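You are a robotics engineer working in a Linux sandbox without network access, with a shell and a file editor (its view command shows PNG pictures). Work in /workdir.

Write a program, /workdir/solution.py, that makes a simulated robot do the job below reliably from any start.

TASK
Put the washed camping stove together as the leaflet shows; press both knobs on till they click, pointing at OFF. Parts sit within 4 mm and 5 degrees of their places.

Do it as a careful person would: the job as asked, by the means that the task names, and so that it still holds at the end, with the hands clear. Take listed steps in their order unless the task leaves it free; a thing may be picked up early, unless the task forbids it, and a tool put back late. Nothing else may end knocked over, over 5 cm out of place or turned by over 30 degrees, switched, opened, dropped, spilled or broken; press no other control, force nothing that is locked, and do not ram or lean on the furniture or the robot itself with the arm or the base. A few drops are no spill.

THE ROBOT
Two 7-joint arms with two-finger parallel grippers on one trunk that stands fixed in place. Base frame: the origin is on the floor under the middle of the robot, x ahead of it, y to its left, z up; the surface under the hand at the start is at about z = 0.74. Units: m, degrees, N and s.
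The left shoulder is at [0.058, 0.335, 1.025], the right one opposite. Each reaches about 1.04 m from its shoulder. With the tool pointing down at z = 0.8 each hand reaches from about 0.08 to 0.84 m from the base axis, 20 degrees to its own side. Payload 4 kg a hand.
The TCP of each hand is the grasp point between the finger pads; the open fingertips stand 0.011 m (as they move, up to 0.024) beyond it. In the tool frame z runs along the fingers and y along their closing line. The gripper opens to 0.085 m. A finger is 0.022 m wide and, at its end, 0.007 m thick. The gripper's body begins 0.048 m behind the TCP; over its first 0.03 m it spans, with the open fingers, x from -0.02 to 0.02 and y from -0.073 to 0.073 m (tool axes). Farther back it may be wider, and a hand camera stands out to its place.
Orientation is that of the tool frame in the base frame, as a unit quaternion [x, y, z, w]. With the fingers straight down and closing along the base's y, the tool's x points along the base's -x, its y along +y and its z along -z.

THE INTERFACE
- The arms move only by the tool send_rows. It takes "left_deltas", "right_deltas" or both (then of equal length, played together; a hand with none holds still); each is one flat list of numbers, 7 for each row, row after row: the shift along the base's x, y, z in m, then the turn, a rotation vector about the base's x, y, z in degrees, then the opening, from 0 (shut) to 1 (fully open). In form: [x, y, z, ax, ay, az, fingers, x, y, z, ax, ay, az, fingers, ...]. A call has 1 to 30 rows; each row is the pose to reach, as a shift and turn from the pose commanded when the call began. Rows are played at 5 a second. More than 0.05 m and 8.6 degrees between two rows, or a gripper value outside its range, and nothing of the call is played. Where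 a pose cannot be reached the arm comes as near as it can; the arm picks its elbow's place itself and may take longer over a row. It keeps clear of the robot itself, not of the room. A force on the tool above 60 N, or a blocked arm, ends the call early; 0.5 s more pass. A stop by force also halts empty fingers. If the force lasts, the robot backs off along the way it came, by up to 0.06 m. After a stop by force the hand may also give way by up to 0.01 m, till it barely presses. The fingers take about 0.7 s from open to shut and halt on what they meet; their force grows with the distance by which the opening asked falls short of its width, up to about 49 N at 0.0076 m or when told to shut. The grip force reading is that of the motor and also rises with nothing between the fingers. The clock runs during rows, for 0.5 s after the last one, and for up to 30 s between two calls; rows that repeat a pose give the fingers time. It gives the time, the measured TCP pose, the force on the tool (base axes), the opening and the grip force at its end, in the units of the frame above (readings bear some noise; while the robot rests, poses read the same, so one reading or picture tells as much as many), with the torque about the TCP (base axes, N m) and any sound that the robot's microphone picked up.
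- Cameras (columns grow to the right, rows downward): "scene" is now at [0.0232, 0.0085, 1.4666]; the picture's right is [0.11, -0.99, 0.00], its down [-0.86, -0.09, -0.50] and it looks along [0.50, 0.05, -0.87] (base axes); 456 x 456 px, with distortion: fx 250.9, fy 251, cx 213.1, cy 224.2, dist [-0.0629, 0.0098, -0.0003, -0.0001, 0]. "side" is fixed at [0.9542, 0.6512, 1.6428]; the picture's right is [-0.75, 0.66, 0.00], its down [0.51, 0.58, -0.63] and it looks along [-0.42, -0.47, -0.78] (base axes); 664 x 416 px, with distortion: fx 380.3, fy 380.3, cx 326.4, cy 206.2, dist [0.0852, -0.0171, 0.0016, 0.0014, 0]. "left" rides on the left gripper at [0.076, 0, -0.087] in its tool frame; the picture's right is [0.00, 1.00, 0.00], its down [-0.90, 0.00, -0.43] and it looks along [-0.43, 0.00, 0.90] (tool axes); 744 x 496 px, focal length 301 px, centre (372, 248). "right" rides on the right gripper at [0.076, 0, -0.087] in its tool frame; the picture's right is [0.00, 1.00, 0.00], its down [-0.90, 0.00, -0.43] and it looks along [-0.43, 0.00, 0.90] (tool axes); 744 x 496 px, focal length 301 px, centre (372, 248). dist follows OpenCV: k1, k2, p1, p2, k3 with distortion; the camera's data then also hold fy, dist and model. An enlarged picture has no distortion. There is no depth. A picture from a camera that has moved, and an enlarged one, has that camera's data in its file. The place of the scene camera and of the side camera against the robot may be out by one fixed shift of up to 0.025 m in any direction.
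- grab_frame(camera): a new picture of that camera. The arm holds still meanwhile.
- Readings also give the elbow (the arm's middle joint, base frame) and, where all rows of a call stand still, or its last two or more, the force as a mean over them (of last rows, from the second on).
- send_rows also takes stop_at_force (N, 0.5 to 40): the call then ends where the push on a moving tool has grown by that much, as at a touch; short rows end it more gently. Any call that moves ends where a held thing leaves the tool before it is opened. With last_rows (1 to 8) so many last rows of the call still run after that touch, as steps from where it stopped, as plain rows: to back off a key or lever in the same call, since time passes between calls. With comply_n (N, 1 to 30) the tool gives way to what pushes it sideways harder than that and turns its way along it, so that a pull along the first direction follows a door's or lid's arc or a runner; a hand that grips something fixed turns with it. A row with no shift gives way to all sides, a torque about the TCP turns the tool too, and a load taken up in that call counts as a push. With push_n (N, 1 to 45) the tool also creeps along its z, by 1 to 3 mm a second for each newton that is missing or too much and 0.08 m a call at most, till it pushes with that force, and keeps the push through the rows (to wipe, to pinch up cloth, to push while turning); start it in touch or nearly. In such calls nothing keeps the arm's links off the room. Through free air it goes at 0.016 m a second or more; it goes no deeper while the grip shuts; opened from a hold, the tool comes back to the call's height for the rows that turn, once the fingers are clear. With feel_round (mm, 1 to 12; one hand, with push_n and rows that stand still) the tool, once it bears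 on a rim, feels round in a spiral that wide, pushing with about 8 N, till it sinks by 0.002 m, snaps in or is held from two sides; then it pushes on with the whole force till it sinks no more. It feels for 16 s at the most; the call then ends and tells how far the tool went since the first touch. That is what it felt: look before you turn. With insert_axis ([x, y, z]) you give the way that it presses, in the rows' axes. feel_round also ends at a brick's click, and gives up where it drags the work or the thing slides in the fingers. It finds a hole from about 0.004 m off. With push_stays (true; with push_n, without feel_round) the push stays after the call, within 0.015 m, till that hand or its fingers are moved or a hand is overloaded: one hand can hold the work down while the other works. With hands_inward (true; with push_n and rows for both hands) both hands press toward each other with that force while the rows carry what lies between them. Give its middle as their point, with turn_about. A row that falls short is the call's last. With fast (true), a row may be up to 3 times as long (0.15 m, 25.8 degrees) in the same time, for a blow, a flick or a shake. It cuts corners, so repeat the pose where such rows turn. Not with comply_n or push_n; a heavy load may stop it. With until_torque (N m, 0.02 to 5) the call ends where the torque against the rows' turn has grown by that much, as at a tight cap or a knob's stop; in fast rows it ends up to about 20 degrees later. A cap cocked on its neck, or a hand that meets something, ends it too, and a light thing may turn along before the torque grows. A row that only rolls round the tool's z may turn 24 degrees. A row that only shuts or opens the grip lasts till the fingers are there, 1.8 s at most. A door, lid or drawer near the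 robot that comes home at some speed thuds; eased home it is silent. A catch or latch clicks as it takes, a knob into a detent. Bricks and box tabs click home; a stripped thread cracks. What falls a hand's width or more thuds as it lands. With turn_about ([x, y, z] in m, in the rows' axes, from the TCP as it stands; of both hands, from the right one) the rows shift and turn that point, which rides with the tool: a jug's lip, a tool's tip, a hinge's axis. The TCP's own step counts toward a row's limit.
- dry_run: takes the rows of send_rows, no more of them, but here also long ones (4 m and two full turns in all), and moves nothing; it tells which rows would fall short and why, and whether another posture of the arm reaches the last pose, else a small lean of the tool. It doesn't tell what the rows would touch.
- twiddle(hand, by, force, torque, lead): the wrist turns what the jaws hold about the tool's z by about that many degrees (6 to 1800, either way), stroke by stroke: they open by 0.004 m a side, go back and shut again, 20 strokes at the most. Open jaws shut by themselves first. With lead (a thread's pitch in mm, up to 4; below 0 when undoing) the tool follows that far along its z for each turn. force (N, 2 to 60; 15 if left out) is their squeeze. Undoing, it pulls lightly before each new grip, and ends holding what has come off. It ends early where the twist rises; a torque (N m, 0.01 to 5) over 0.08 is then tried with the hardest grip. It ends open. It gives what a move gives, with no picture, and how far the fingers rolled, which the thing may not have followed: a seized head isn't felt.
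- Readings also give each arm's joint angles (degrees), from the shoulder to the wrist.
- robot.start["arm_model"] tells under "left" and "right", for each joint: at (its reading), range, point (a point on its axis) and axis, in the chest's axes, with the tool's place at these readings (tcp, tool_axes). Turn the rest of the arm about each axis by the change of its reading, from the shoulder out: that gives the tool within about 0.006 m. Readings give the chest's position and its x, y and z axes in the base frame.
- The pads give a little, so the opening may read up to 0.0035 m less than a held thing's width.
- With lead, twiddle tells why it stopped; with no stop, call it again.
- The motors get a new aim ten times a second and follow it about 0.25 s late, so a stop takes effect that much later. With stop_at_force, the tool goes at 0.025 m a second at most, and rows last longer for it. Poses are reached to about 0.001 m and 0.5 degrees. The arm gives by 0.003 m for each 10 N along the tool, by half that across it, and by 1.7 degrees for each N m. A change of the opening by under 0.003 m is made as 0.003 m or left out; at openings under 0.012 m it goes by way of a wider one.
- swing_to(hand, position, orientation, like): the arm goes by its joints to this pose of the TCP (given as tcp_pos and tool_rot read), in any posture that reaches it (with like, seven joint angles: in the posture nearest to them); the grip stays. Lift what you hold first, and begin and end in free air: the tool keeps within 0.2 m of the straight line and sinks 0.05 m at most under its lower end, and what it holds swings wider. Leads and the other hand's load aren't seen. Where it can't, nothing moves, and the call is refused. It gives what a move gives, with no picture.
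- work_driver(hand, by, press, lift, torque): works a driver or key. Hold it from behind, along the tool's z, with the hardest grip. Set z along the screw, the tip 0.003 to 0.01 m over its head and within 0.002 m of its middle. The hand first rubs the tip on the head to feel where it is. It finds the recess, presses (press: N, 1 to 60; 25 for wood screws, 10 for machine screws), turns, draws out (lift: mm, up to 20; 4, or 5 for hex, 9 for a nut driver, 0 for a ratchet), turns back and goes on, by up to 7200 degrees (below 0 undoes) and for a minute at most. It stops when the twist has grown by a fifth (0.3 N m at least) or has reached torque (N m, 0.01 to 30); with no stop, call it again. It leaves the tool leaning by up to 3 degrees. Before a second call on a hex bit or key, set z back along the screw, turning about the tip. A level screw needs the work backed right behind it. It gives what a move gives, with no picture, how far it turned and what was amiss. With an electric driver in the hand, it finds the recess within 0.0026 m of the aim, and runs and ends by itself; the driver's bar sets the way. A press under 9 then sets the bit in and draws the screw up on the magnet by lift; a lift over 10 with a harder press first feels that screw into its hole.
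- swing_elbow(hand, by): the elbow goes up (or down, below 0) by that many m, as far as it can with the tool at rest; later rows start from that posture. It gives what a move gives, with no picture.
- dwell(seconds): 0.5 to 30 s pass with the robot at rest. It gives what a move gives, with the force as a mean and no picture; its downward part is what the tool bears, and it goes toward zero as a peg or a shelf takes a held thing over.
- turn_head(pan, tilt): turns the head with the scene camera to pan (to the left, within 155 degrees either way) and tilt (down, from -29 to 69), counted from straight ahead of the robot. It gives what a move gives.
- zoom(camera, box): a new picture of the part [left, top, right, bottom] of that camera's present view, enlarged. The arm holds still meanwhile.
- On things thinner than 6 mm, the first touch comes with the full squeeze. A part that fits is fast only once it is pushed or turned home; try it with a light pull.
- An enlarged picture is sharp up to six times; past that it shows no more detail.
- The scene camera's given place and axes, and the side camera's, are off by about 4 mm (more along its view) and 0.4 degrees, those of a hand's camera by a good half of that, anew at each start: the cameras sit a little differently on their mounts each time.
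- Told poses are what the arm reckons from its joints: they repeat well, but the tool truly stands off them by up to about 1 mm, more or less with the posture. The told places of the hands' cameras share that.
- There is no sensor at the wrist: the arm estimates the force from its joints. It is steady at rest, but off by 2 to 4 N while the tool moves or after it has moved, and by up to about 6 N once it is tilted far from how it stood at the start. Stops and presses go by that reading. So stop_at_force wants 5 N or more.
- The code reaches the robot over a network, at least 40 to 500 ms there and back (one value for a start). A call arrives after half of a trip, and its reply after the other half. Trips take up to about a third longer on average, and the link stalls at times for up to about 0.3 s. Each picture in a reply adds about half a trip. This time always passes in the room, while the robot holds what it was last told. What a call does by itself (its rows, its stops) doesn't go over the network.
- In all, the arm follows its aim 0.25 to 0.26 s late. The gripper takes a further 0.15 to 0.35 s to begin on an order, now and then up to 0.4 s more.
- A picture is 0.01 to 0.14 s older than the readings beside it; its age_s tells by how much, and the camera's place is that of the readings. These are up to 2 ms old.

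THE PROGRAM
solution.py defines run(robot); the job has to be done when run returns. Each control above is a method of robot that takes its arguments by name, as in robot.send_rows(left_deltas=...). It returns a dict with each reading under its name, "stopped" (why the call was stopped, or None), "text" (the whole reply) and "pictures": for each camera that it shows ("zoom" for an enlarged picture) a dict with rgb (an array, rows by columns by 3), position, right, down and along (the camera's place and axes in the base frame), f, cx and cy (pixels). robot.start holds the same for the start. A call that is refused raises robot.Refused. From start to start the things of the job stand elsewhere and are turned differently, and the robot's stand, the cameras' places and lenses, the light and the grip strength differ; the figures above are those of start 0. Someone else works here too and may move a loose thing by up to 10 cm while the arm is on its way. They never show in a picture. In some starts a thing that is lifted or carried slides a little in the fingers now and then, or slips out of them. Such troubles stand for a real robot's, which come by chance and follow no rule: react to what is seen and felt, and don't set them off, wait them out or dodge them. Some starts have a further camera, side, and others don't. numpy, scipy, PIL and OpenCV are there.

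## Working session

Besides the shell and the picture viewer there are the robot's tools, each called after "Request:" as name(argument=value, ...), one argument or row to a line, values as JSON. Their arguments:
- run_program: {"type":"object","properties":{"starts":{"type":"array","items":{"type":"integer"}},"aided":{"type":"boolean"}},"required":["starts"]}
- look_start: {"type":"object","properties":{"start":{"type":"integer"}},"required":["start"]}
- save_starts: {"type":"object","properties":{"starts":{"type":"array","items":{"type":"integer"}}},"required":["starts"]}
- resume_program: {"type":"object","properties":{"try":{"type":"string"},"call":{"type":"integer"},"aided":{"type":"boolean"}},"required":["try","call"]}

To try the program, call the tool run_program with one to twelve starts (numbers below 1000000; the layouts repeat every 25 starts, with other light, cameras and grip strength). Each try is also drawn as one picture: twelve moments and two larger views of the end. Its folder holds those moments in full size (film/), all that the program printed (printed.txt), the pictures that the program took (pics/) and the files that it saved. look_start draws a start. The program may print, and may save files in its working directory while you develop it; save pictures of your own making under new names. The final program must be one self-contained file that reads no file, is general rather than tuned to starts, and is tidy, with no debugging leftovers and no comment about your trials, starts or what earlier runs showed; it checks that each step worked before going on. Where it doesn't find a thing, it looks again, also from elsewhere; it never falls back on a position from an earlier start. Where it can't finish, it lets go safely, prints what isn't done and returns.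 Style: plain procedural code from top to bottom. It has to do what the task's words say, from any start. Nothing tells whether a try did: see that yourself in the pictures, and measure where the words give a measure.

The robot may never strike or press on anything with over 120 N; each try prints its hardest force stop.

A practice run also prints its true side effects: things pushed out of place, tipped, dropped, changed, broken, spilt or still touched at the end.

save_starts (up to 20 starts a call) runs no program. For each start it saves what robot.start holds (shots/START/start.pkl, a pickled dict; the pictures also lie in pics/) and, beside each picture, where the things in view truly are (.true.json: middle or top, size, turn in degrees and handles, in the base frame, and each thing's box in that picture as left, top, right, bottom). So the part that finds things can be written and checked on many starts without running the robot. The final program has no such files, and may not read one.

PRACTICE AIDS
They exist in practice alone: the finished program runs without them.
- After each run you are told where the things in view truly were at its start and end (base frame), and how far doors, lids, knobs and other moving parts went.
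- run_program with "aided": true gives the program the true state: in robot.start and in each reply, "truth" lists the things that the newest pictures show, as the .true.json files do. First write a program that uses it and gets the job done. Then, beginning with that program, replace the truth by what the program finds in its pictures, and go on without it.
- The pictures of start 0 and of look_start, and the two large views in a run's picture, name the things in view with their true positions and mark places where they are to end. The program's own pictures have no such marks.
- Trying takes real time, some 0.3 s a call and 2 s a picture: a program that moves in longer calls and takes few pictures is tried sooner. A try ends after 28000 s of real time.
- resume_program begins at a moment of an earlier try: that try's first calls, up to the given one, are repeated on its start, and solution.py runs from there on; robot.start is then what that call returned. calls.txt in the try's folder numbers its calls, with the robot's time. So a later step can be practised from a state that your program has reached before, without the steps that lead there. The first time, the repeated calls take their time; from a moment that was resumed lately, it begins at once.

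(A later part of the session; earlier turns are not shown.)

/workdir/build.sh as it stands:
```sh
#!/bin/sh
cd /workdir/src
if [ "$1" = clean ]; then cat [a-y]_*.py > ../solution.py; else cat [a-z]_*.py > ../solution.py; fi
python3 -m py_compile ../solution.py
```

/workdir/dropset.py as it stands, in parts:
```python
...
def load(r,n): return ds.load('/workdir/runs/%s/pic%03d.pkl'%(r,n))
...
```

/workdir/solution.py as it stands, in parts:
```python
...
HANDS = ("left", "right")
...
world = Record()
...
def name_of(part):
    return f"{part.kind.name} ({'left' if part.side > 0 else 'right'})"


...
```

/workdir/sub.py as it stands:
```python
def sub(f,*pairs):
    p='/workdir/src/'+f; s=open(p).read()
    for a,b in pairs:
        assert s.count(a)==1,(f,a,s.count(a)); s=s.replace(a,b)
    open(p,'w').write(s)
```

```bash
cd /workdir; cat src/e_plan.py src/f_find.py
```

```text
# ---------------------------------------------------------------- choosing a grasp

def seat_of(part):
    x, y = (SPINDLE_X, SPINDLE_Y) if part.kind is KNOB else (CHANNEL_X, CHANNEL_Y) if part.kind is SHIELD else (0, JET_Y)
    return world.stove @ frame((x, y * part.side, part.kind.seat), 45 if part.kind is PAN else 0)


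def on_stove(poses, margin=0.0):
    x, y, _ = np.moveaxis(place_of(inv(world.stove) @ poses), -1, 0)
    return (np.abs(x + 23) < 106 + margin) & (np.abs(y) < 195 + margin)


def obstacles(handled, spot):
    """Upright boxes with round corners, as (pose, half length, half width, corner radius, top); with the radius below
    zero, thin rings.

    The handled part is left out, and so is all that it is meant to sit on at the given spot.
    """
    boxes = []
    for side in (1, -1):
        boxes += [(world.stove @ shift(CHANNEL_X, CHANNEL_Y * side), 82, 7, 0, DECK + 24),
                  (world.stove @ shift(0, JET_Y * side), 0, 0, 10, DECK + 18),
                  (world.stove @ shift(SPINDLE_X, SPINDLE_Y * side), 0, 0, 3, DECK + 14)]
    for part in world.parts:
        if part is not handled and part.pose is not None:
            size = (75, 5, 0) if part.kind is SHIELD else (0, 0, -55) if part.kind is DRIP else (0, 0, part.kind.radius)
            boxes.append((frame(middle_of(part.kind, part.pose), yaw_of(part.pose)), *size, heights_of(part.kind, part.pose).max() + 1))
    boxes = [box for box in boxes if gap_between(box[0], spot) > 6]
    boxes += [(part.home, 84, 18, 0, TABLE + 30) for part in world.parts if part.kind is SHIELD and part.home is not None]
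    return boxes + [(world.stove @ shift(-23), 106, 195, 0, DECK)]


def leaflet_zone():
    """Boxes that fill the room behind the stove where the leaflet leans; it does not reach where a part has stood."""
    edges = world.leaflet_edges
    for part in world.parts:
        if part.pose is not None:
            x, y, _ = place_of(inv(world.stove) @ part.pose)
            if x + part.kind.radius > 190:
                side = 1 if y > 0 else -1
                edges[side] = min(edges[side], abs(y) - part.kind.radius - 15)
    middle, width = (edges[1] - edges[-1]) / 2, (edges[1] + edges[-1]) / 2
    return [(world.stove @ shift(250 + 17 * step, middle), 100, width, 0, TABLE + 35 * (step + 1)) for step in range(8)]


def room_to(box, points):
    """For each set of points, the least distance to the box; below zero inside it."""
    pose, length, width, radius, top = box
    flat = np.abs((points[..., :2] - pose[:2, 3]) @ turn("z", yaw_of(pose))[:2, :2]) - (length, width)
    beside = norm(np.maximum(flat, 0), axis=-1) + np.minimum(flat.max(axis=-1), 0)
    beside = beside - radius if radius >= 0 else np.abs(beside + radius) - 2
    return np.maximum(beside, 2.5 * (points[..., 2] - top)).min(axis=-1)


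def crowding(tools, opening, boxes):
    """A cost for each tool pose that grows as the hand comes close to anything."""
    points = apply(tools, gripper_points(opening))
    off_table = np.maximum(10 * (points[..., 2] - TABLE), world.table_edge - points[..., 0]).min(axis=-1)
    rooms = np.array([room_to(box, points) for box in boxes] + [off_table])
    cost = np.where(rooms < 1, np.inf, (np.maximum(10 - rooms, 0) / 3) ** 2).sum(axis=0)
    return cost + (np.maximum(10 - np.min([room_to(box, points) for box in leaflet_zone()], axis=0), 0) / 5) ** 2


def strain(hand, tools):
    """A cost for each tool pose that grows toward the limits of the arm."""
    wrist = place_of(tools) - WRIST_TO_TCP * tools[:, :3, 2]
    offset = wrist - SHOULDER[hand]
    span = norm(offset, axis=1)
    ahead = bearing(hand, wrist)
    twist = np.abs(wrap(heading_of(tools) - ahead))
    knee = np.arccos(np.clip((FOREARM ** 2 + span ** 2 - UPPER_ARM ** 2) / (2 * FOREARM * span), -1, 1))
    slope = np.arcsin(offset[:, 2] / span) - knee
    forearm = np.c_[np.cos(slope) * cos(ahead), np.cos(slope) * sin(ahead), np.sin(slope)]
    bend = np.degrees(np.arccos(np.clip(np.sum(forearm * tools[:, :3, 2], axis=1), -1, 1)))
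    across = np.maximum(-SIDE[hand] * ahead - 30, 0)
    cost = (twist / 80) ** 2 + (np.maximum(span - 670, 0) / 25) ** 2 + (across / 20) ** 2
    return np.where((span < 718) & (span > 310) & (twist < 140) & (bend < 105), cost, np.inf)


def grasps_for(kind, tilt):
    """The ways in which the fingers can take a part that is tilted so much, with the tool's pose in its frame."""
    holds, leans, way_up = kind.holds, range(0, 46, 5), np.eye(4)
    if tilt > 10 and kind is SHIELD:
        holds, leans = holds + [SHIELD_CORNER], range(0, 76, 5)
    elif tilt > 10:
        leans, way_up = sorted(range(-60, 61, 5), key=abs), turned_over(kind) if tilt > 120 else way_up
    return [Record(hold=(x, y, z), lean=abs(lean),
                   grasp=way_up @ shift(x, y, z) @ stance(lean, roll) @ shift(8 * sin(lean), 0, -tip_length(kind.width)))
            for lean in leans for x, y, z, roll in holds]


def plan(part, start, goal, kind=None):
    """The cheapest way to take the part at the start and put it down at the goal, or None.

    It names the hand, the tool's pose in the part's frame, and the turn that the part gets against the goal.
    """
    kind, best, height = kind or part.kind, None, cruising_height()
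    angles = np.arange(0, 360, 10)
    spins = np.array([turn("z", angle) for angle in angles])
    fitting = ((angles[:, None] - angles) % kind.symmetry == 0) & (angles[:, None] % kind.grip_step == 0)
    ends = [(end, obstacles(part, end), shift(z=height - heights_of(kind, end).min()), kind.width + 2 * gap)
            for end, gap in ((start, kind.gap), (goal, min(kind.gap, 4)))]
    for option in grasps_for(kind, tilt_of(start)):
        if best and option.lean / 8 > best.cost:
            break
        grasps = spins @ option.grasp
        tight = [crowding(end @ grasps, opening, nearby) for end, nearby, _, opening in ends]
        for hand in HANDS:
            costs = [np.maximum(strain(hand, end @ grasps), strain(hand, up @ end @ grasps)) for end, _, up, _ in ends]
            total = np.where(fitting, (tight[0] + costs[0])[:, None] + tight[1] + costs[1], np.inf)
            total += option.lean / 8 + (option.lean / 25) ** 4
            first, last = np.unravel_index(np.argmin(total), total.shape)
            if total[first, last] < (best.cost if best else np.inf):
                best = Record(cost=total[first, last], part=part, hand=hand, hold=option.hold, lean=option.lean,
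                              grasp=grasps[first], goal=goal, spin=turn("z", angles[last] - angles[first]))
    return best


def cheapest(ways):
    return min(filter(None, ways), key=lambda way: way.cost, default=None)


def plan_way_home(part):
    """The way to put the part back on the table: upright, or if it is upside down, tipped halfway back."""
    for tilt in (0, 75)[:1 + can_roll(part.kind)]:
        goals = [frame(place_of(part.home), yaw) @ turn("y", tilt) for yaw in range(0, 360, 60)]
        way = cheapest(plan(part, part.pose, shift(z=TABLE - heights_of(part.kind, goal).min()) @ goal) for goal in goals)
        if way:
            return way
    return None


def plan_slide(part):
    """The level shifts by which a lying shield gets past everything to stand out over the table's front edge."""
    middle, points = middle_of(SHIELD, part.pose), apply(part.pose, SHIELD.solid.edges[::3, 0])
    flat = frame(middle, yaw_of(part.pose)) @ turn("x", np.copysign(90, part.pose[2, 1])) @ shift(z=-SHIELD.height / 2)
    forward, boxes, options = world.table_edge + 24 - middle[0], obstacles(part, shift()), []
    for along in range(-240, 241, 60):
        end = shift(forward, along, TABLE + 1.5 - middle[2]) @ flat
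        way = plan(part, end, seat_of(part)) if abs(end[1, 3] - world.stove[1, 3]) < 520 else None
        for aside in range(-100, 101, 20) if way else ():
            steps = np.array([(0, 0, 0), (0, aside, 0), (forward, aside, 0), (forward, along, 0)])
            track = np.concatenate([np.linspace(a, b, int(norm(b - a) / 10) + 1) for a, b in zip(steps, steps[1:])])
            rubbing = sum(np.maximum(8 - room_to(box, points + track[:, None]), 0).sum() for box in boxes)
            options.append(Record(cost=way.cost + rubbing / 4 + len(track) / 8, steps=steps))
    return cheapest(options)


# ---------------------------------------------------------------- finding things

def set_up(robot):
    world.robot, world.reading = robot, robot.start
    world.opening = {hand: FULL_OPENING for hand in HANDS}
    world.wrist_sense, world.camera, world.stove, world.table_edge, world.carried = {}, {}, None, None, None
    world.leaflet_edges = {1: 320.0, -1: 320.0}
    for hand in HANDS:
        model, shot = robot.start["arm_model"][hand], robot.start["pictures"][hand]
        world.wrist_sense[hand] = -np.sign(np.dot(model["axis"][6], model["tool_axes"][2]))
        told = shift(*np.multiply(shot["position"], 1000))
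        told[:3, :3] = Rotation.from_matrix(np.c_[shot["right"], shot["down"], shot["along"]]).as_matrix()
        world.camera[hand] = Record(mount=inv(tool_pose(hand)) @ told, focus=shot["f"], calibrated=False,
                                    size=np.array(shot["rgb"].shape[1::-1]), tint=np.median(warmth_of(shot["rgb"] * 1.0)))
    pairs = ([DRIP] * 2, BODIES, FLAMES, CAPS, [PAN] * 2, [KNOB] * 2, [SHIELD] * 2)
    world.parts = [Record(kind=kind, side=side, pose=None, last_seen=None, home=None, done=False, tries=0)
                   for pair in pairs for kind, side in zip(pair, (1, -1))]


def calibrate(hand):
    """Find from the open finger pads how the camera truly sits on the hand."""
    camera, shape = world.camera[hand], finger_shape(grip_width(hand))
    picture = take_picture(hand, place_of(tool_pose(hand) @ shift(z=-5)), 45)
    picture.free[3:-3, 3:-3] = 1
    steps = np.mgrid[-6:6.1:0.75, -7.5:7.6:0.75, -14:14.1:2].reshape(3, -1).T @ camera.mount[:3, :3].T
    fit = locate(shape, picture, picture.tool @ motion(np.c_[steps, 0 * steps]), 0.75, (5, 5, 5, 0.2, 0.2, 0.2))
    if fit.quality > 0.6:
        camera.mount, camera.calibrated = inv(fit.pose) @ picture.pose, True


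def overview(offset=0):
    """Pictures of the whole table from both hands."""
    pictures = []
    for hand in HANDS:
        rise(hand, 40)
        world.opening[hand] = FULL_OPENING
    rows = ((500, 12), (620, 18), (740, 28))
    for y, (x, lean) in [(450, row) for row in rows] + [(160, row) for row in rows[::-1]]:
        travel({hand: [frame((x + offset, (y + offset) * SIDE[hand], TABLE + 420)) @ stance(lean) @ shift(*-CAMERA_PLACE)]
                for hand in HANDS})
        for hand in HANDS:
            if not world.camera[hand].calibrated:
                calibrate(hand)
            pictures.append(take_picture(hand))
    for hand in HANDS:
        world.camera[hand].tint = np.percentile(np.concatenate(
            [warmth_of(picture.colour)[picture.free > 0] for picture in pictures if picture.hand == hand]), 75)
    return pictures


def find_stove(pictures):
    fits = []
    for picture in pictures:
        if abs(picture.pose[1, 3]) < 300:
            rough = best_poses(STOVE, [picture], sweep(STOVE, picture, DECK, 3, range(-12, 13, 3)), 4, 1, 1)[0]
            fits.append(locate(STOVE, picture, poses_round(rough.pose, 4.5, 1.5, (-1, 0, 1)), 1.5, (5, 5, 3, 0, 0, 3)))
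    fits = [fit for fit in fits if fit.quality > 0.55]
    if not fits:
        return False
    best = max(fits, key=lambda fit: fit.quality)
    steps = [step_of(inv(best.pose) @ fit.pose) for fit in fits if gap_between(fit.pose, best.pose) < 6]
    pose = best.pose @ motion(np.median(steps, axis=0))
    stove = frame((*place_of(pose)[:2], DECK), yaw_of(pose))
    if world.stove is None or gap_between(stove, world.stove) > 3:
        for part in world.parts:
            if part.done:
                part.pose = stove @ inv(world.stove) @ part.pose
        world.stove = stove
    lines = poses_round(stove @ shift(-300, 0, TABLE - DECK), (130, 0), 1)
    world.table_edge = best_poses(TABLE_EDGE, pictures, lines, 1.5, 1, 1)[0].pose[0, 3]
    return True


def candidates(kind, pictures, count):
    """The best fits of such a part standing on the table."""
    level, grain, turns = (TABLE + 4, 4, range(0, 180, 5)) if kind is SHIELD else (TABLE, 2, (0,))
    rough = []
    for picture in pictures:
        poses = sweep(kind.outline, picture, level, grain, turns)
        rough += best_poses(kind.outline, [picture], poses, 1.5 * grain, count, kind.radius)
    rough = [fit for fit in rough if not on_stove(fit.pose, 10)]
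    chosen = []
    for fit in sorted(rough, key=lambda fit: -fit.score):
        if len(chosen) < 2 * count and sum(gap_between(fit.pose, other.pose) < kind.radius for other in chosen) < 2:
            chosen.append(fit)
    return [pin_down(kind, fit.picture, fit.pose, 5, 1.5) for fit in chosen]


def spacing(kind):
    """The room that such a part takes for itself round its middle."""
    return 18 if kind is SHIELD else 0.75 * kind.radius


def find_parts(pictures):
    """Give each missing part the best fit that no other part has."""
    missing = [part for part in world.parts if part.pose is None]
    fits = [(kind, fit) for kind in KINDS if any(part.kind is kind for part in missing)
            for fit in candidates(kind, pictures, kind.count + 2)]
    for kind, fit in sorted(fits, key=lambda pair: -pair[1].quality):
        waiting = [part for part in missing if part.kind is kind and part.pose is None]
        taken = any(gap_between(part.pose, fit.pose) < spacing(kind) + spacing(part.kind)
                    for part in world.parts if part.pose is not None)
        if waiting and not taken and fit.quality > 0.62:
            part = max(waiting, key=lambda part: part.side * (fit.pose[1, 3] - world.stove[1, 3]))
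            part.pose = fit.pose
    for kind in KINDS:
        pair = [part for part in missing if part.kind is kind and part.pose is not None]
        if len(pair) == 2 and pair[0].pose[1, 3] < pair[1].pose[1, 3]:
            pair[0].pose, pair[1].pose = pair[1].pose, pair[0].pose
    for part in missing:
        if part.pose is not None and (part.home is None or part.kind is SHIELD):
            part.home = part.pose


def survey():
    """Find the stove and all parts whose place is not known, from other viewpoints too if need be."""
    for offset in (0, 50, -30):
        pictures = overview(offset)
        if find_stove(pictures) or world.stove is not None:
            find_parts(pictures)
            if all(part.pose is not None for part in world.parts):
                return
    if world.stove is None:
        raise Trouble("the stove was not found")


def look_down_on(spot, height, aside=0, slant=0):
    """A picture from above, from a little aside or slanting, taken by the hand that gets there best."""
    views = []
    for hand in HANDS:
        leans = np.arange(5, 46, 5)
        tools = np.array([frame(spot, bearing(hand, spot)) @ shift(-height * np.tan(np.radians(lean - 11)), aside, height)
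                          @ stance(lean) @ shift(*-CAMERA_PLACE) for lean in leans])
        costs = strain(hand, tools) + crowding(tools, FULL_OPENING, obstacles(None, shift())) + np.abs(leans - 12 - slant) / 8
        views.append((costs.min() + abs(spot[1] - SHOULDER[hand][1]) / 500, hand, tools[costs.argmin()]))
    _, hand, tool = min(views, key=lambda view: view[0])
    make_room_for(hand)
    rise(hand, 10)
    world.opening[hand] = FULL_OPENING
    move(hand, tool)
    return take_picture(hand)


def landings(kind, spot, reach, count=200000):
    """Poses in which a part may have come to rest round the spot: on a face, on its side, or leaning."""
    pick = np.random.default_rng(0)
    usual = (90,) if kind is SHIELD else (0, 90, 180) if can_roll(kind) else (0,)
    tilt = pick.choice(usual, count) + pick.normal(size=count) * pick.choice((0, 0, 18) if can_roll(kind) else (0, 15, 45), count)
    spin = pick.normal(size=count) * pick.choice((0, 0, 12) if kind is SHIELD else (180,), count)
    poses = np.tile(np.eye(4), (count, 1, 1))
    poses[:, :3, :3] = Rotation.from_euler("ZXZ", np.c_[pick.uniform(0, 360, count), tilt, spin], degrees=True).as_matrix()
    poses[:, :2, 3] = spot[:2] + reach * pick.normal(size=(count, 2))
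    ground = np.where(on_stove(poses, -5), DECK + pick.uniform(0, 22, count), TABLE + pick.choice((0, 0, 0, 6), count))
    poses = poses @ shift(z=-kind.height / 2)
    poses[:, 2, 3] += ground - heights_of(kind, poses).min(axis=1)
    return poses


def find_tumbled(kind, pictures, spot, reach):
    """The pose, in any attitude, at which all the pictures show such a part where no other one is; or None."""
    poses, middle = landings(kind, spot, reach), shift(z=kind.height / 2)
    taken = np.array([middle_of(part.kind, part.pose) for part in world.parts if part.pose is not None]).reshape(-1, 1, 3)
    for narrowing, count in ((1, 60), (0.75, 30), (0.55, 12), (0.4, 6), (0.4, 1)):
        grain = narrowing * (2 + kind.radius / 14)
        poses = poses[(norm(middle_of(kind, poses) - taken, axis=2) > 7).all(axis=0)]
        fits = best_poses(kind.solid, pictures, poses, grain, count, grain)
        spread = np.repeat((0.7 * grain, 0.8 * np.degrees(grain / kind.radius)), 3)
        poses = np.concatenate([scatter(fit.pose @ middle, spread, 9000 // count) for fit in fits]) @ inv(middle)
    return fits[0].pose if fits[0].score > 0.55 else None


def confirm(kind, hand, pose):
    """The pose as an enlarged picture shows it, or None if the part is not there."""
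    if pose is None:
        return None
    picture = take_picture(hand, middle_of(kind, pose), kind.radius + 20)
    if kind is SHIELD and stands_on_table(pose):
        return pose if pin_loosely(kind, picture, pose, (2, 1, 1, 2, 1)).quality > 0.55 else None
    fit = pin_tumbled(kind, picture, pose)
    if fit.quality < 0.6:
        return None
    if kind is not SHIELD and tilt_of(fit.pose) < 12 and abs(fit.pose[2, 3] - TABLE) < 7:
        level = pin_down(kind, picture, frame((*place_of(fit.pose)[:2], TABLE), yaw_of(fit.pose)), 4, 1.2)
        return level.pose if level.quality > 0.68 else fit.pose
    return fit.pose


def search(part):
    """Find a part again that is not where it was: near there however it lies, or else standing anywhere."""
    if part.last_seen is not None:
        spot = np.r_[place_of(part.last_seen)[:2], TABLE]
        pictures = [look_down_on(spot, 320, aside, slant) for aside, slant in ((-120, 0), (0, 25), (120, 0))]
        find_parts(pictures)
        part.pose = confirm(part.kind, pictures[-1].hand, part.pose)
        for reach in (55, 140):
            if part.pose is None:
                part.pose = confirm(part.kind, pictures[-1].hand, find_tumbled(part.kind, pictures, spot, reach))
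    if part.pose is None:
        part.tries += 8
        survey()


def lose(part, last_seen):
    part.pose, part.last_seen, part.done = None, last_seen, False
```

```bash
cd /workdir; cat src/g_job.py src/z_log.py dev/resume.py dev/drop.py rep.py
```

```text
# ---------------------------------------------------------------- the steps of the job

def stack_on(side):
    """The burner's parts that are on so far, from the body upward."""
    return [part for part in world.parts if part.done and part.side == side and part.kind in BODIES + FLAMES + CAPS]


def holds(hand, kind):
    return max(kind.width - 3.5, 1) < grip_width(hand) < kind.width + 5


def look_closely(hand, part):
    """The pose of the part before the fingers."""
    kind, pose = part.kind, part.pose
    if stands_on_table(pose) and (part.last_seen is None or not can_roll(kind)):
        fit = pin_down(kind, take_picture(hand, middle_of(kind, pose), kind.radius + 25), pose, 12, 1.2)
        pose = fit.pose if fit.quality > 0.68 else None
    elif kind is not SHIELD:
        pose = confirm(kind, hand, pose)
    if pose is None:
        lose(part, part.pose)
        raise Trouble("it is not where it was")
    if stands_on_table(pose):
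        part.home = pose
    return pose


def take(part, choose_way):
    """Pick the part up, choosing the way anew if it turns out to lie differently; returns that way."""
    for _ in range(3):
        way = choose_way()
        if way is None:
            lose(part, part.pose)
            raise Trouble("no hand can take it where it lies")
        kind, hand, expected = part.kind, way.hand, part.pose
        tool = expected @ way.grasp
        back = shift(z=kind.height - way.hold[2] + 15) if tilt_of(expected) < 10 else shift(*-45 * tool[:3, 2])
        make_room_for(hand)
        rise(hand, 10)
        world.opening[hand] = kind.width + 2 * kind.gap
        cross_to(hand, shift(z=max(sag_of(hand, back @ tool), 0)) @ back @ tool)
        move(hand, back @ tool, pace=25)
        part.pose = look_closely(hand, part)
        if gap_between(part.pose, expected) < 6 and angle_between(part.pose, expected) < 12:
            break
    else:
        raise Trouble("it does not stay in place")
    tool = part.pose @ way.grasp
    settle(hand, back @ tool, 0.8)
    feel_along(hand, place_of(tool) - place_of(tool_pose(hand)), 10, 5)
    if norm(place_of(tool) - place_of(tool_pose(hand))) < (3 if stands_on_table(part.pose) else 5):
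        set_grip(hand, 0)
        if holds(hand, kind):
            way.held = inv(tool_pose(hand)) @ part.pose
            way.held[1, 3] = inv(way.grasp)[1, 3]
            world.carried = way
            return way
        set_grip(hand, kind.width + 2 * kind.gap)
    move(hand, back @ tool, pace=25)
    lose(part, part.pose)
    raise Trouble("the fingers missed it")


def look_in_hand(way):
    """Measure how the part sits in the fingers now."""
    kind, tool = way.part.kind, tool_pose(way.hand)
    if not holds(way.hand, kind):
        raise Trouble("it is not in the fingers")
    if kind is not SHIELD:
        picture = take_picture(way.hand, middle_of(kind, tool @ way.held), kind.radius + 18)
        tilt = 1.2 if can_roll(kind) else 2.5
        fit = pin_loosely(kind, picture, tool @ way.held, (2, 2, 3, tilt, tilt), in_hand=True)
        if fit.quality < 0.55:
            raise Trouble("it can't be made out in the fingers")
        way.held = inv(tool) @ fit.pose


def look_at_seat(part, hand):
    """The part's seat, measured on what it is to sit on."""
    kind, seat, stack = part.kind, seat_of(part), stack_on(part.side)
    if kind is KNOB or kind is SHIELD or not stack:
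        shape, height = SPINDLE if kind is KNOB else CHANNEL if kind is SHIELD else JET, 0
    else:
        shape, height = stack[-1].kind.shape, stack[-1].kind.seat
    base = seat @ shift(z=height - kind.seat)
    picture = take_picture(hand, place_of(base @ shift(z=10)), np.abs(shape.edges[:, 0, :2]).max() + 18)
    fit = locate(shape, picture, poses_round(base, 5.6, 0.7), 0.8, (2, 2, 0.4, 0, 0, 0.3 if kind is SHIELD else 0), base)
    if fit.quality < 0.6:
        raise Trouble("its seat is not to be seen")
    # The cap has the play of all that is under it, the body only its own.
    middle = (place_of(fit.pose) + place_of(stack[0].pose)) / 2 if kind is PAN else place_of(fit.pose)
    return frame((*middle[:2], seat[2, 3]), yaw_of(fit.pose))


def put_on_seat(way):
    """Carry the part to its seat and lower it till it is down on it; returns the seat as it was seen."""
    part, kind, hand = way.part, way.part.kind, way.hand
    aside = (-40 - 2 * min(way.lean, 45), 25 * part.side) if kind is SHIELD else (-60, 0)
    aside = np.subtract(aside, (way.hold[0], 0.85 * way.hold[1]))
    for nudge in ((0, 0), (0, 0), (1, 0), (-1, 0), (0, 1), (0, -1)):
        rise(hand)
        tool = aloft(hand, seat_of(part) @ way.spin @ inv(way.held))
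        cross_to(hand, shift(*turn("z", heading_of(tool))[:2, :2] @ aside) @ tool, pace=30)
        look_in_hand(way)
        seat = look_at_seat(part, hand)
        tool = seat @ shift(*np.multiply(nudge, (3 if kind is SHIELD else 1, 1))) @ way.spin @ inv(way.held)
        ready = shift(z=kind.entry + 7) @ tool
        move(hand, aloft(hand, tool), ready, pace=25)
        settle(hand, ready, 0.35)
        feel_down(hand, kind.entry + 14, 8)
        if tool_pose(hand)[2, 3] - tool[2, 3] < (10 if kind is SHIELD else 2.2):
            return seat
    raise Trouble("it does not go down on its seat")


def put_on_table(way, pose):
    """Set the held part down gently in this pose, away from its seat."""
    hand, kind, tool = way.hand, way.part.kind, pose @ inv(way.held)
    rise(hand)
    cross_to(hand, aloft(hand, tool), pace=30)
    move(hand, shift(z=kind.entry + 10) @ tool, pace=25)
    feel_down(hand, kind.entry + 18, 8)
    let_go(hand, kind)
    lose(way.part, pose)


def let_go(hand, kind):
    set_grip(hand, max(13, kind.width + 8))
    world.carried = None
    rise(hand, 12)


def check_seat(part, hand, seat):
    """Look whether the part sits as it should, and note where it is."""
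    kind = part.kind
    picture = take_picture(hand, middle_of(kind, seat), kind.radius + 25)
    fit = pin_loosely(kind, picture, seat, (3, 1, 2, 3, 1) if kind is SHIELD else (2, 2, 1.5, 1.5, 1.5))
    off = step_of(inv(seat) @ fit.pose)
    seated = (fit.quality > 0.55 and norm(off[:3]) < (5 if kind is SHIELD else 3.5) and abs(off[5]) < 3.5
              and tilt_of(fit.pose) < (7 if kind is SHIELD else 3.5))
    part.pose = fit.pose if seated else seat
    return seated


def press_knob(part, hand):
    """Press the knob down with the shut fingertips, harder and harder, till it clicks."""
    top = seat_of(part)[2, 3] + KNOB.height
    tool = frame((*place_of(part.pose)[:2], top + tip_length(0)), bearing(hand, place_of(part.pose))) @ stance(0)
    world.opening[hand] = 0
    move(hand, aloft(hand, tool), shift(z=8) @ tool, pace=25)
    settle(hand, shift(z=8) @ tool, 0.5)
    rest = push_on(hand)
    clicked = False
    if feel_down(hand, 14, 6, 2):
        while not clicked and push_on(hand) - rest < 50 and tool_pose(hand)[2, 3] > tool[2, 3] - 5:
            stopped = play({hand: [shift(z=-1.5) @ tool_pose(hand)] * 2})
            clicked = bool(world.reading.get("heard"))
            if stopped:
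                break
    rise(hand, 8)
    if not clicked:
        raise Trouble("it does not click")


def slide_to_edge(part):
    """Press on a shield that lies on the table and draw it till its end stands out over the front edge."""
    slide, start = plan_slide(part), frame(middle_of(SHIELD, part.pose) - (0, 0, 1.5))
    way = slide and plan(part, start, shift(*slide.steps[-1]) @ start, FINGERTIPS)
    lose(part, start)
    if way is None:
        raise Trouble("no hand can take it where it lies")
    hand, tool = way.hand, start @ way.grasp
    make_room_for(hand)
    rise(hand, 10)
    world.opening[hand] = 0
    cross_to(hand, aloft(hand, tool))
    move(hand, shift(z=12) @ tool, pace=25)
    feel_down(hand, 24, 8)
    pressing = tool_pose(hand)
    travel({hand: [shift(*step) @ pressing for step in slide.steps]}, 12, push_n=12)
    rise(hand)
    part.last_seen = shift(*slide.steps[-1]) @ start


def fit_part(part):
    way = take(part, lambda: plan(part, part.pose, seat_of(part)))
    hand, seat = way.hand, put_on_seat(way)
    part.pose = seat
    let_go(hand, part.kind)
    if part.kind is SHIELD:
        move(hand, shift(y=-70 * part.side, z=30) @ tool_pose(hand))
    part.done = check_seat(part, hand, seat)
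    if part.done and part.kind is KNOB:
        part.done = False
        press_knob(part, hand)
        part.done = check_seat(part, hand, seat @ shift(z=-1))
    if not part.done:
        lose(part, seat)
        raise Trouble("it does not sit right")


def attend_to(part):
    """Do the next thing that this part needs."""
    if part.pose is None:
        search(part)
    elif stands_on_table(part.pose):
        fit_part(part)
    elif part.kind is not SHIELD:
        way = take(part, lambda: plan_way_home(part))
        put_on_table(way, way.goal @ way.spin)
    elif abs(part.pose[2, 1]) > 0.75 and not on_stove(part.pose) and not plan(part, part.pose, seat_of(part)):
        slide_to_edge(part)
    else:
        fit_part(part)


def free_hand():
    """Put what a hand still holds back on the table, or note where it has fallen."""
    way = world.carried
    try:
        if holds(way.hand, way.part.kind):
            put_on_table(way, way.goal @ way.spin if not on_stove(way.goal) else way.part.home)
    except Trouble as trouble:
        print(f"The {name_of(way.part)}: {trouble}")
    if world.carried:
        if holds(way.hand, way.part.kind):
            feel_down(way.hand, tool_pose(way.hand)[2, 3] - TABLE, 8, 10)
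            set_grip(way.hand, way.part.kind.width + 12)
        world.carried = None
        lose(way.part, tool_pose(way.hand) @ way.held)
        world.robot.dwell(seconds=1)


def inspect(side):
    """Look from above whether the uppermost parts on this side are still in place."""
    done = [part for part in world.parts if part.done and part.side == side]
    burner = [part for part in done if part.kind not in (KNOB, SHIELD)]
    doubtful = [part for part in done if part.kind in (PAN, KNOB, SHIELD)] + [part for part in burner if part.kind is not PAN][-1:]
    for aside in (0, 70 * side):
        picture = look_down_on(place_of(world.stove @ shift(-30, 90 * side)), 270, aside)
        doubtful = [part for part in doubtful if not check_seat(part, picture.hand, part.pose)]
        if not doubtful:
            break
    for part in doubtful:
        print(f"The {name_of(part)} is out of place.")
        lose(part, part.pose)
        if part.kind not in (KNOB, SHIELD):
            burner[-1].done = False
    return not doubtful


def name_of(part):
    return f"{part.kind.name} ({'left' if part.side > 0 else 'right'})"


def work_through():
    """Fit the parts in their order till all are on and have been seen to stay so.

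    Parts that have gone astray come first, and after any trouble near the stove what is on it is looked over.
    """
    unsure = set()
    while True:
        waiting = [part for part in world.parts if not part.done]
        astray = [part for part in waiting if part.pose is not None and not stands_on_table(part.pose)]
        astray += [part for part in waiting if part.pose is None and part.last_seen is not None and not astray]
        if unsure and not astray:
            side = unsure.pop()
            if not inspect(side):
                unsure.add(side)
            continue
        if not waiting:
            return
        part = astray[-1] if astray else waiting[0]
        part.tries += 1
        if part.tries > 24:
            raise Trouble(f"Giving up on the {name_of(part)}.")
        try:
            attend_to(part)
            if all(part.done for part in world.parts):
                unsure = {1, -1}
        except Trouble as trouble:
            print(f"The {name_of(part)}: {trouble}")
            if any(on_stove(tool_pose(hand), 60) for hand in HANDS):
                unsure.add(part.side)
            if world.carried:
                free_hand()


def run(robot):
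    set_up(robot)
    try:
        survey()
        work_through()
    except Trouble as trouble:
        print(trouble)
    for hand in HANDS:
        try:
            park(hand)
        except Trouble as trouble:
            print(f"The {hand} hand could not be parked: {trouble}")
    left = [name_of(part) for part in world.parts if not part.done]
    print("Not done: " + ", ".join(left) if left else "The stove is put together.")


import pickle as _pk, sys as _sys, time as _time
np.set_printoptions(suppress=True,precision=1,linewidth=200)
_prepare=prepare; _n=[0]; _run=run
_TN={'knob':'stove knob'}
def _true(kind,near):
    T=getattr(world,'truth',None) or []
    c=[t for t in T if t['name']==_TN.get(kind.name,kind.name)]
    if not c: return ''
    t=min(c,key=lambda t:norm(np.array(t['centre'][:2])*1e3-place_of(near)[:2]))
    e=middle_of(kind,near)-np.array(t['centre'])*1e3
    return 'err %s'%e+(' yaw %.1f'%wrap(yaw_of(near)-t['yaw']-(45 if kind is PAN else 90),kind.symmetry) if kind.symmetry>10 else '')+' tilt %.1f/%s'%(tilt_of(near),t['tilt'])
class _Spy:
    def __init__(s,r): s._r=r; s.start=r.start; s.Refused=r.Refused
    def __getattr__(s,k):
        def f(**kw):
            r=getattr(s._r,k)(**kw)
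            if r.get('pictures'):
                T=r.get('truth'); world.truth=T['things'] if isinstance(T,dict) else T
            for l in r['text'].split('\n'):
                if 'heard' in l: print('   [%s (%r) at %s in %s]'%(l,r.get('heard'),r.get('clock'),_sys._getframe(2).f_code.co_name))
            if r.get('stopped') and 'stop_at_force' not in kw: print('   STOPPED',r['stopped'],r.get('clock'),[(h,np.round(np.multiply(r[h+'_tcp_pos'],1e3))) for h in HANDS if h+'_deltas' in kw])
            return r
        return f
def _stack():
    f=_sys._getframe(1); names=[]; part=None
    while f:
        if f.f_code.co_name[0] not in '_<' and f.f_globals is globals(): names.append(f.f_code.co_name)
        if part is None and f.f_code.co_name in ('attend_to','fit_part','search','check_seat') : part=f.f_locals.get('part')
        f=f.f_back
    return names,part
def prepare(shot,hand,tool,opening):
    d={k:v for k,v in shot.items() if k!='rgb'}; d['png']=cv2.imencode('.png',shot['rgb'])[1]
    names,part=_stack()
    tag=names[2]+(' '+part.kind.name if part else '')
    state=dict(camera={h:vars(c).copy() for h,c in world.camera.items()},stove=world.stove,edge=world.table_edge,parts=[(p.pose,p.home,p.done) for p in world.parts],part=part and [p is part for p in world.parts].index(True),held=getattr(world,'carried',None) and world.carried.held)
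    _pk.dump(dict(shot=d,hand=hand,tool=tool,opening=opening,truth=getattr(world,'truth',None),tag=tag,clock=world.reading['clock'],state=state),open('pic%03d.pkl'%_n[0],'wb')); _n[0]+=1
    return _prepare(shot,hand,tool,opening)
def _wrap(name,after):
    fn=globals()[name]
    def _g(*a,**k):
        r=fn(*a,**k); after(r,*a); return r
    globals()[name]=_g
_last=[None]
_wrap('locate',lambda r,*a:_last.__setitem__(0,r))
def _q(): return '#%03d q%.2f'%(_n[0]-1,_last[0].quality)
_wrap('calibrate',lambda r,h:print('calib',h,_q(),place_of(world.camera[h].mount)))
_wrap('find_stove',lambda r,p:print('stove',r,None if world.stove is None else (place_of(world.stove),round(yaw_of(world.stove),2),round(world.table_edge-world.stove[0,3],1)),[round(c.tint,2) for c in world.camera.values()]))
_wrap('find_parts',lambda r,p:print('found #%03d'%(_n[0]-1),'; '.join('%s %s'%(''.join(w[0] for w in q.kind.name.split()),'MISSING' if q.pose is None else place_of(q.pose)[:2].round()) for q in world.parts if not q.done)))
def _ws(r): return r and (r.hand,'lean %.0f'%r.lean,'cost %.1f'%r.cost)
_take=take
def take(part,choose):
    def _c():
        r=choose(); print('==',name_of(part),'t=%.0f'%world.reading['clock'],_ws(r),'' if stands_on_table(part.pose) else 'TILT %.0f goal %s'%(tilt_of(part.pose),r and round(tilt_of(r.goal)))); return r
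    return _take(part,_c)
_wrap('plan_slide',lambda r,p:print('== slide',r and (round(r.cost,1),r.steps[2:,:2].round().tolist())))
_wrap('find_tumbled',lambda r,k,*a:print('  tumbled',k.name,None if r is None else _true(k,r)))
_wrap('confirm',lambda r,k,h,p:p is None or print('  confirm',_q(),None if r is None else (stands_on_table(r),_true(k,r))))
_wrap('look_closely',lambda r,h,p:print('  low',_q(),'NOT THERE' if r is None else (place_of(r)-place_of(p.pose),_true(p.kind,r))))
_wrap('look_in_hand',lambda r,w:print('  hand',_q(),'w %.1f'%grip_width(w.hand),step_of(w.grasp@w.held),_true(w.part.kind,tool_pose(w.hand)@w.held)))
_wrap('look_at_seat',lambda r,p,h:print('  seat',_q(),step_of(inv(seat_of(p))@r)[[0,1,5]]))
_wrap('check_seat',lambda r,p,h,s:print('  check',p.kind.name.replace(' ','_'),_q(),'ok' if r else 'BAD',step_of(inv(s)@_last[0].pose),_true(p.kind,_last[0].pose)))
def _fd(r,h,*a):
    f=_sys._getframe(2)
    while f.f_code.co_name=='feel_down': f=f.f_back
    L=f.f_locals
    if 'tool' in L: print('  down in',f.f_code.co_name,r,place_of(tool_pose(h))-place_of(L['tool']),'F',world.reading[h+'_force']) if r or f.f_code.co_name!='take' else None
_wrap('feel_along',_fd)
_rise=rise
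def rise(hand,*a):
    f=_sys._getframe(1)
    if f.f_code.co_name=='press_knob': print('  pressed',world.reading[hand+'_force'],place_of(tool_pose(hand))-place_of(f.f_locals['tool']))
    return _rise(hand,*a)
def run(robot):
    import io,contextlib,traceback
    with open('log.txt','w') as f, contextlib.redirect_stdout(f):
        try: _run(_Spy(robot))
        except Exception: traceback.print_exc(file=f)
        print('END t=%.0f cpu=%.0f'%(world.reading['clock'],_time.process_time()))
    print(''.join(open('log.txt').readlines()[-2:]))


_set_up=set_up
def set_up(robot):
    _set_up(robot)
    d=_pk.load(open('/workdir/runs/%s/pic%03d.pkl'%_STATE,'rb')); s=d['state']
    world.camera={h:Record(**c) for h,c in s['camera'].items()}; world.stove=s['stove']; world.table_edge=s.get('edge') or world.stove[0,3]-283
    for p,v in zip(world.parts,s['parts']): p.pose,p.home,p.done=v
    for p in world.parts:
        if p.home is None: p.home=p.pose
    p=world.parts[s['part']]
    if p.pose is None: lose(p,shift(*_SEEN))
    for h in HANDS: world.opening[h]=grip_width(h)
    _sv[0]=True
_sv=[False]; _survey=survey
def survey():
    if _sv[0]: _sv[0]=False; return
    _survey()


_rng=np.random.default_rng(int(abs(1e6*np.sin(_time.time()*1e3))))
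_put=put
class _Dropped(Exception): pass
def _drop(part,way,lo=0.0):
    kind,hand=part.kind,way.hand
    rise(hand, tool_pose(hand)[2, 3] - part.pose[2, 3])
    aside = (-40 - 2 * way.lean, 25 * part.side) if kind is SHIELD else (-60 - way.hold[0], -0.85 * way.hold[1])
    seat = seat_of(part)
    tool = raised(seat @ way.spin @ inv(way.held), seat[2, 3], cruising_height())
    poses=way_to(hand,[shift(*turn("z", heading_of(tool))[:2, :2] @ aside) @ tool,tool],30)[:30]
    k=int(_rng.uniform(lo,.5 if kind is SHIELD else .75)*len(poses)); poses=poses[:k+3]
    start,numbers=tool_pose(hand),[]
    for i,pose in enumerate(poses):
        rotation = Rotation.from_matrix(pose[:3, :3] @ start[:3, :3].T).as_rotvec(degrees=True)
        numbers += [*(place_of(pose) - place_of(start)) / 1000, *rotation, 0 if i<k else min(kind.width+16,85)/85]
    world.opening[hand]=min(kind.width+16,85)
    world.reading=world.robot.send_rows(**{hand+'_deltas':[float(v) for v in numbers]})
    return poses[k]@way.held
def fit_part(part):
    way=None
    for _ in range(3):
        if way is None and part.pose is not None: way=take(part)
    if way is None: return
    i=[p is part for p in world.parts].index(True)
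    below=[p for p in world.parts[:i] if p.side==part.side and not p.done]
    if i<10 and not below and _rng.random()<.72 or (part.kind is KNOB and _rng.random()<.2):
        seat=put(part,way); part.pose=seat; let_go(way.hand,part.kind); part.done=True; return
    at=_drop(part,way,0 if part.kind is SHIELD else .08)
    world.carried=None; world.robot.dwell(seconds=1.5); part.pose=None
    rise(way.hand)
    for aside,slant in ((-120,0),(0,25),(120,0)):
        look_down_on(np.r_[place_of(at)[:2],TABLE],320,aside,slant)
    c=[t for t in world.truth if t['name']==_TN.get(part.kind.name,part.kind.name)]
    t=min(c,key=lambda t:norm(np.array(t['centre'][:2])*1e3-place_of(at)[:2])) if c else None
    print('DROP',name_of(part),'#%03d'%(_n[0]-1),'at',place_of(inv(world.stove)@at).round(),'->',t and (place_of(inv(world.stove)@shift(*np.multiply(t['centre'],1e3))).round(),t['tilt'],t['yaw']))
def work_through():
    for part in world.parts:
        try: fit_part(part)
        except Trouble as e:
            print('trouble',e); world.carried=None
            for h in HANDS:
                try: set_grip(h,85); rise(h)
                except Trouble: pass
import sys,glob,re,numpy as np
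"""anomalies in logs"""
for run in [r for p in sys.argv[1:] for r in sorted(glob.glob('/workdir/runs/'+p))]:
    L=open(run+'/log.txt').read().split('\n'); print('#####',run.split('/')[-1],[l for l in L if l.startswith('END')])
    cur='';seen=set()
    for l in L:
        bad=False
        if l.startswith('=='):
            cur=l.split(' t=')[0][3:]; bad=float((re.findall(r'cost ([\d.]+)',l) or [99])[0])>8; n=0
            if bad: print('  ',l)
            continue
        q=re.search(r'q(-?[\d.]+)',l); q=float(q.group(1)) if q else 1
        e=re.search(r"err \[([^\]]*)\]",l); e=np.array(e.group(1).split(),float) if e else np.zeros(3)
        w=l.split()
        if not w or w[0] in('END','stove') or l.startswith('The stove'): continue
        if w[0]=='calib': bad=q<.8
        elif w[0]=='found': bad='MISSING' in l or 'found #013' not in l; l=l[:70] if 'MISSING' not in l else l
        elif w[0]=='low': bad=q<.74 or np.abs(e).max()>1.7
        elif w[0]=='hand':
            v=np.array(re.search(r"\[([^\]]*)\]",l).group(1).split(),float)
            bad='shield' not in cur and (q<.6 or np.abs(e).max()>1.9 or np.abs(v[:5]).max()>2.2)
        elif w[0]=='seat':
            v=np.array(re.search(r"\[([^\]]*)\]",l).group(1).split(),float); bad=q<.75 or np.abs(v).max()>2.7
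        elif w[0]=='check': bad=q<.65 or 'BAD' in l or np.abs(e).max()>2.2
        elif w[0]=='down':
            v=np.array(re.search(r"\[([^\]]*)\]",l).group(1).split(),float); bad=abs(v[2])>1.6 or w[2]=='take'
        elif w[0]=='pressed': bad=False
        elif w[0]=='[heard:': bad='snap' not in l or 'press_knob' not in l
        elif w[0]=='STOPPED': bad=True; l=l.replace('; the commanded pose is now the measured one','').replace('stopped in ','').replace('the held thing ','')
        else: bad='held thing' not in l
        if bad: print('  ',''.join(x[0] for x in cur.replace('(','').split()),l.strip().replace('array','')[:170])
```

Request:
resume_program(
  try="018_start114",
  call=369,
  aided=true,
)

```text
start 114: the program ran to its end; ended at 604 s after 0 calls; force stops 0; side effects: none; picture: runs/021_start114/film.png
truly, at the start (base frame, m): drip ring middle [0.513, 0.2, 0.747], turned -91.0 degrees; large burner body middle [0.513, 0.075, 0.75], turned -80.0 degrees; large flame ring middle [0.518, -0.27, 0.748], turned 91.0 degrees; large burner cap middle [0.566, 0.332, 0.747], turned 11.0 degrees; pan support middle [0.745, 0.2, 0.768], turned -110.0 degrees; wind shield middle [0.822, 0.332, 0.786], turned -82.0 degrees; drip ring middle [0.58, -0.395, 0.747], turned -90.0 degrees; small burner body middle [0.464, -0.16, 0.75], turned -86.0 degrees; small flame ring middle [0.488, -0.397, 0.748], turned 91.0 degrees; small burner cap middle [0.536, -0.506, 0.747], turned 144.0 degrees; pan support middle [0.731, -0.414, 0.768], turned 101.0 degrees; wind shield middle [0.667, -0.534, 0.786], turned -92.0 degrees; stove knob middle [0.471, 0.001, 0.75], turned 171.0 degrees; stove knob middle [0.524, -0.143, 0.75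], turned 146.0 degrees; camping stove middle [0.707, -0.1, 0.781], turned -90.0 degrees; shield stand middle [0.667, -0.534, 0.755], turned -92.0 degrees
truly, at the end (base frame, m): drip ring middle [0.725, -0.005, 0.805], turned -61.0 degrees; large burner body middle [0.725, -0.005, 0.813], turned -79.0 degrees; large flame ring middle [0.724, -0.005, 0.825], turned 111.0 degrees; large burner cap middle [0.724, -0.005, 0.835], turned -19.0 degrees; pan support middle [0.724, -0.006, 0.826], turned -180.0 degrees; wind shield middle [0.714, 0.086, 0.84], turned -90.0 degrees; drip ring middle [0.725, -0.195, 0.805], turned -70.0 degrees; small burner body middle [0.724, -0.196, 0.813], turned -96.0 degrees; small flame ring middle [0.725, -0.195, 0.825], turned 114.0 degrees; small burner cap middle [0.725, -0.195, 0.835], turned 175.0 degrees; pan support middle [0.725, -0.195, 0.826], turned 180.0 degrees; wind shield middle [0.648, -0.404, 0.741], turned -81.0 degrees; stove knob middle [0.62, -0.068, 0.811], turned -90.0 degrees; stove knob middle [0.62, -0.132, 0.811], turned -90.0 degrees; shield stand middle [0.667, -0.534, 0.755], turned -92.0 degrees; camping stove middle [0.708, -0.1, 0.781], turned -90.0 degrees
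KeyError: 'left'
END t=604 cpu=1
```

```bash
cd /workdir; cat runs/021_start114/log.txt; sed -n 360,375p runs/018_start114/calls.txt | cut -c1-200; tail -3 solution.py; grep -n "_STATE" solution.py
```

```text
Traceback (most recent call last):
  File "solution.py", line 1472, in run
    try: _run(_Spy(robot))
         ~~~~^^^^^^^^^^^^^
  File "solution.py", line 1382, in run
    set_up(robot)
    ~~~~~~^^^^^^^
  File "solution.py", line 1480, in set_up
    _set_up(robot)
    ~~~~~~~^^^^^^^
  File "solution.py", line 895, in set_up
    model, shot = robot.start["arm_model"][hand], robot.start["pictures"][hand]
                                                  ~~~~~~~~~~~~~~~~~~~~~~~^^^^^^
KeyError: 'left'
END t=604 cpu=1
360 583.0 s zoom
361 588.3 s send_rows
362 591.8 s send_rows
363 593.3 s send_rows
364 593.5 s zoom
365 596.1 s send_rows
366 598.0 s send_rows
367 600.5 s send_rows
368 602.6 s send_rows
369 604.3 s dwell
370 605.7 s send_rows
371 605.9 s grab_frame
372 608.7 s send_rows
373 609.0 s grab_frame
374 611.7 s send_rows
375 613.2 s send_rows
    if _sv[0]: _sv[0]=False; return
    _survey()
_STATE=('018_start114',83); _SEEN=(663,-378,900)
1481:    d=_pk.load(open('/workdir/runs/%s/pic%03d.pkl'%_STATE,'rb')); s=d['state']
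1494:_STATE=('018_start114',83); _SEEN=(663,-378,900)
```

```bash
cd /workdir; cat sub.py; python3 - <<'E'
from sub import sub
sub('dev/resume.py',("    _set_up(robot)\n","    robot.start=dict(robot.start); robot.start['pictures']={h:robot.grab_frame(camera=h)['pictures'][h] for h in HANDS}\n    if 'arm_model' not in robot.start: robot.start['arm_model']=_pk.load(open('/workdir/shots/0/start.pkl','rb'))['arm_model']\n    _set_up(robot)\n"))
sub('src/z_log.py',("            r=getattr(s._r,k)(**kw)\n","            _calls[0]+=1; r=getattr(s._r,k)(**kw)\n"),
 ("_prepare=prepare; _n=[0]; _run=run","_prepare=prepare; _n=[0]; _run=run; _calls=[0]"),
 ("def run(robot):\n    import io","""_attend=attend_to
def attend_to(part):
    s={k:v for k,v in vars(world).items() if k not in('robot','reading','parts','truth')}
    s['parts']=[{k:v for k,v in vars(p).items() if k!='kind'} for p in world.parts]
    _pk.dump(s,open('snap%04d.pkl'%_calls[0],'wb')); print('-- call',_calls[0],name_of(part))
    return _attend(part)
def run(robot):
    import io"""))
sub('rep.py',("w[0] in('END','stove')","w[0] in('END','stove','--')"))
open('dev/snap.py','w').write('''

_set_up=set_up
def set_up(robot):
    robot.start=dict(robot.start); robot.start['pictures']=_pk.load(open('/workdir/shots/0/start.pkl','rb'))['pictures']
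    if 'arm_model' not in robot.start: robot.start['arm_model']=_pk.load(open('/workdir/shots/0/start.pkl','rb'))['arm_model']
    _set_up(robot)
    s=_pk.load(open('/workdir/runs/%s/snap%04d.pkl'%_SNAP,'rb')); _calls[0]=_SNAP[1]
    for p,v in zip(world.parts,s.pop('parts')): vars(p).update(v)
    vars(world).update(s); _sv[0]=True
_sv=[False]; _survey=survey
def survey():
    if _sv[0]: _sv[0]=False; return
    _survey()
''')
open('res.sh','w').write('''#!/bin/sh
cd /workdir; ./build.sh; cat dev/snap.py >> solution.py; echo "_SNAP=('$1',$2)" >> solution.py
''')
E
chmod +x res.sh; ./build.sh; cat dev/resume.py >> solution.py; echo "_STATE=('018_start114',83); _SEEN=(663,-378,900)" >> solution.py; python3 -m py_compile solution.py
```

```text
def sub(f,*pairs):
    p='/workdir/src/'+f; s=open(p).read()
    for a,b in pairs:
        assert s.count(a)==1,(f,a,s.count(a)); s=s.replace(a,b)
    open(p,'w').write(s)Traceback (most recent call last):
  File "<stdin>", line 2, in <module>
  File "/workdir/sub.py", line 2, in sub
    p='/workdir/src/'+f; s=open(p).read()
                           ~~~~^^^
FileNotFoundError: [Errno 2] No such file or directory: '/workdir/src/dev/resume.py'
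chmod: cannot access 'res.sh': No such file or directory
```

Request:
resume_program(
  try="018_start114",
  call=369,
  aided=true,
)

```text
start 114: the program ran to its end; ended at 604 s after 0 calls; force stops 0; side effects: none; picture: runs/022_start114/film.png
truly, at the start (base frame, m): drip ring middle [0.513, 0.2, 0.747], turned -91.0 degrees; large burner body middle [0.513, 0.075, 0.75], turned -80.0 degrees; large flame ring middle [0.518, -0.27, 0.748], turned 91.0 degrees; large burner cap middle [0.566, 0.332, 0.747], turned 11.0 degrees; pan support middle [0.745, 0.2, 0.768], turned -110.0 degrees; wind shield middle [0.822, 0.332, 0.786], turned -82.0 degrees; drip ring middle [0.58, -0.395, 0.747], turned -90.0 degrees; small burner body middle [0.464, -0.16, 0.75], turned -86.0 degrees; small flame ring middle [0.488, -0.397, 0.748], turned 91.0 degrees; small burner cap middle [0.536, -0.506, 0.747], turned 144.0 degrees; pan support middle [0.731, -0.414, 0.768], turned 101.0 degrees; wind shield middle [0.667, -0.534, 0.786], turned -92.0 degrees; stove knob middle [0.471, 0.001, 0.75], turned 171.0 degrees; stove knob middle [0.524, -0.143, 0.75], turned 146.0 degrees; camping stove middle [0.707, -0.1, 0.781], turned -90.0 degrees; shield stand middle [0.667, -0.534, 0.755], turned -92.0 degrees
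truly, at the end (base frame, m): drip ring middle [0.725, -0.005, 0.805], turned -61.0 degrees; large burner body middle [0.725, -0.005, 0.813], turned -79.0 degrees; large flame ring middle [0.724, -0.005, 0.825], turned 111.0 degrees; large burner cap middle [0.724, -0.005, 0.835], turned -19.0 degrees; pan support middle [0.724, -0.006, 0.826], turned -180.0 degrees; wind shield middle [0.714, 0.086, 0.84], turned -90.0 degrees; drip ring middle [0.725, -0.195, 0.805], turned -70.0 degrees; small burner body middle [0.724, -0.196, 0.813], turned -96.0 degrees; small flame ring middle [0.725, -0.195, 0.825], turned 114.0 degrees; small burner cap middle [0.725, -0.195, 0.835], turned 175.0 degrees; pan support middle [0.725, -0.195, 0.826], turned 180.0 degrees; wind shield middle [0.648, -0.404, 0.741], turned -81.0 degrees; stove knob middle [0.62, -0.068, 0.811], turned -90.0 degrees; stove knob middle [0.62, -0.132, 0.811], turned -90.0 degrees; shield stand middle [0.667, -0.534, 0.755], turned -92.0 degrees; camping stove middle [0.708, -0.1, 0.781], turned -90.0 degrees
KeyError: 'left'
END t=604 cpu=0
```

```bash
cd /workdir; cat runs/022*/log.txt
```

```text
Traceback (most recent call last):
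  File "solution.py", line 1472, in run
    try: _run(_Spy(robot))
         ~~~~^^^^^^^^^^^^^
  File "solution.py", line 1382, in run
    set_up(robot)
    ~~~~~~^^^^^^^
  File "solution.py", line 1480, in set_up
    _set_up(robot)
    ~~~~~~~^^^^^^^
  File "solution.py", line 895, in set_up
    model, shot = robot.start["arm_model"][hand], robot.start["pictures"][hand]
                                                  ~~~~~~~~~~~~~~~~~~~~~~~^^^^^^
KeyError: 'left'
END t=604 cpu=0
```

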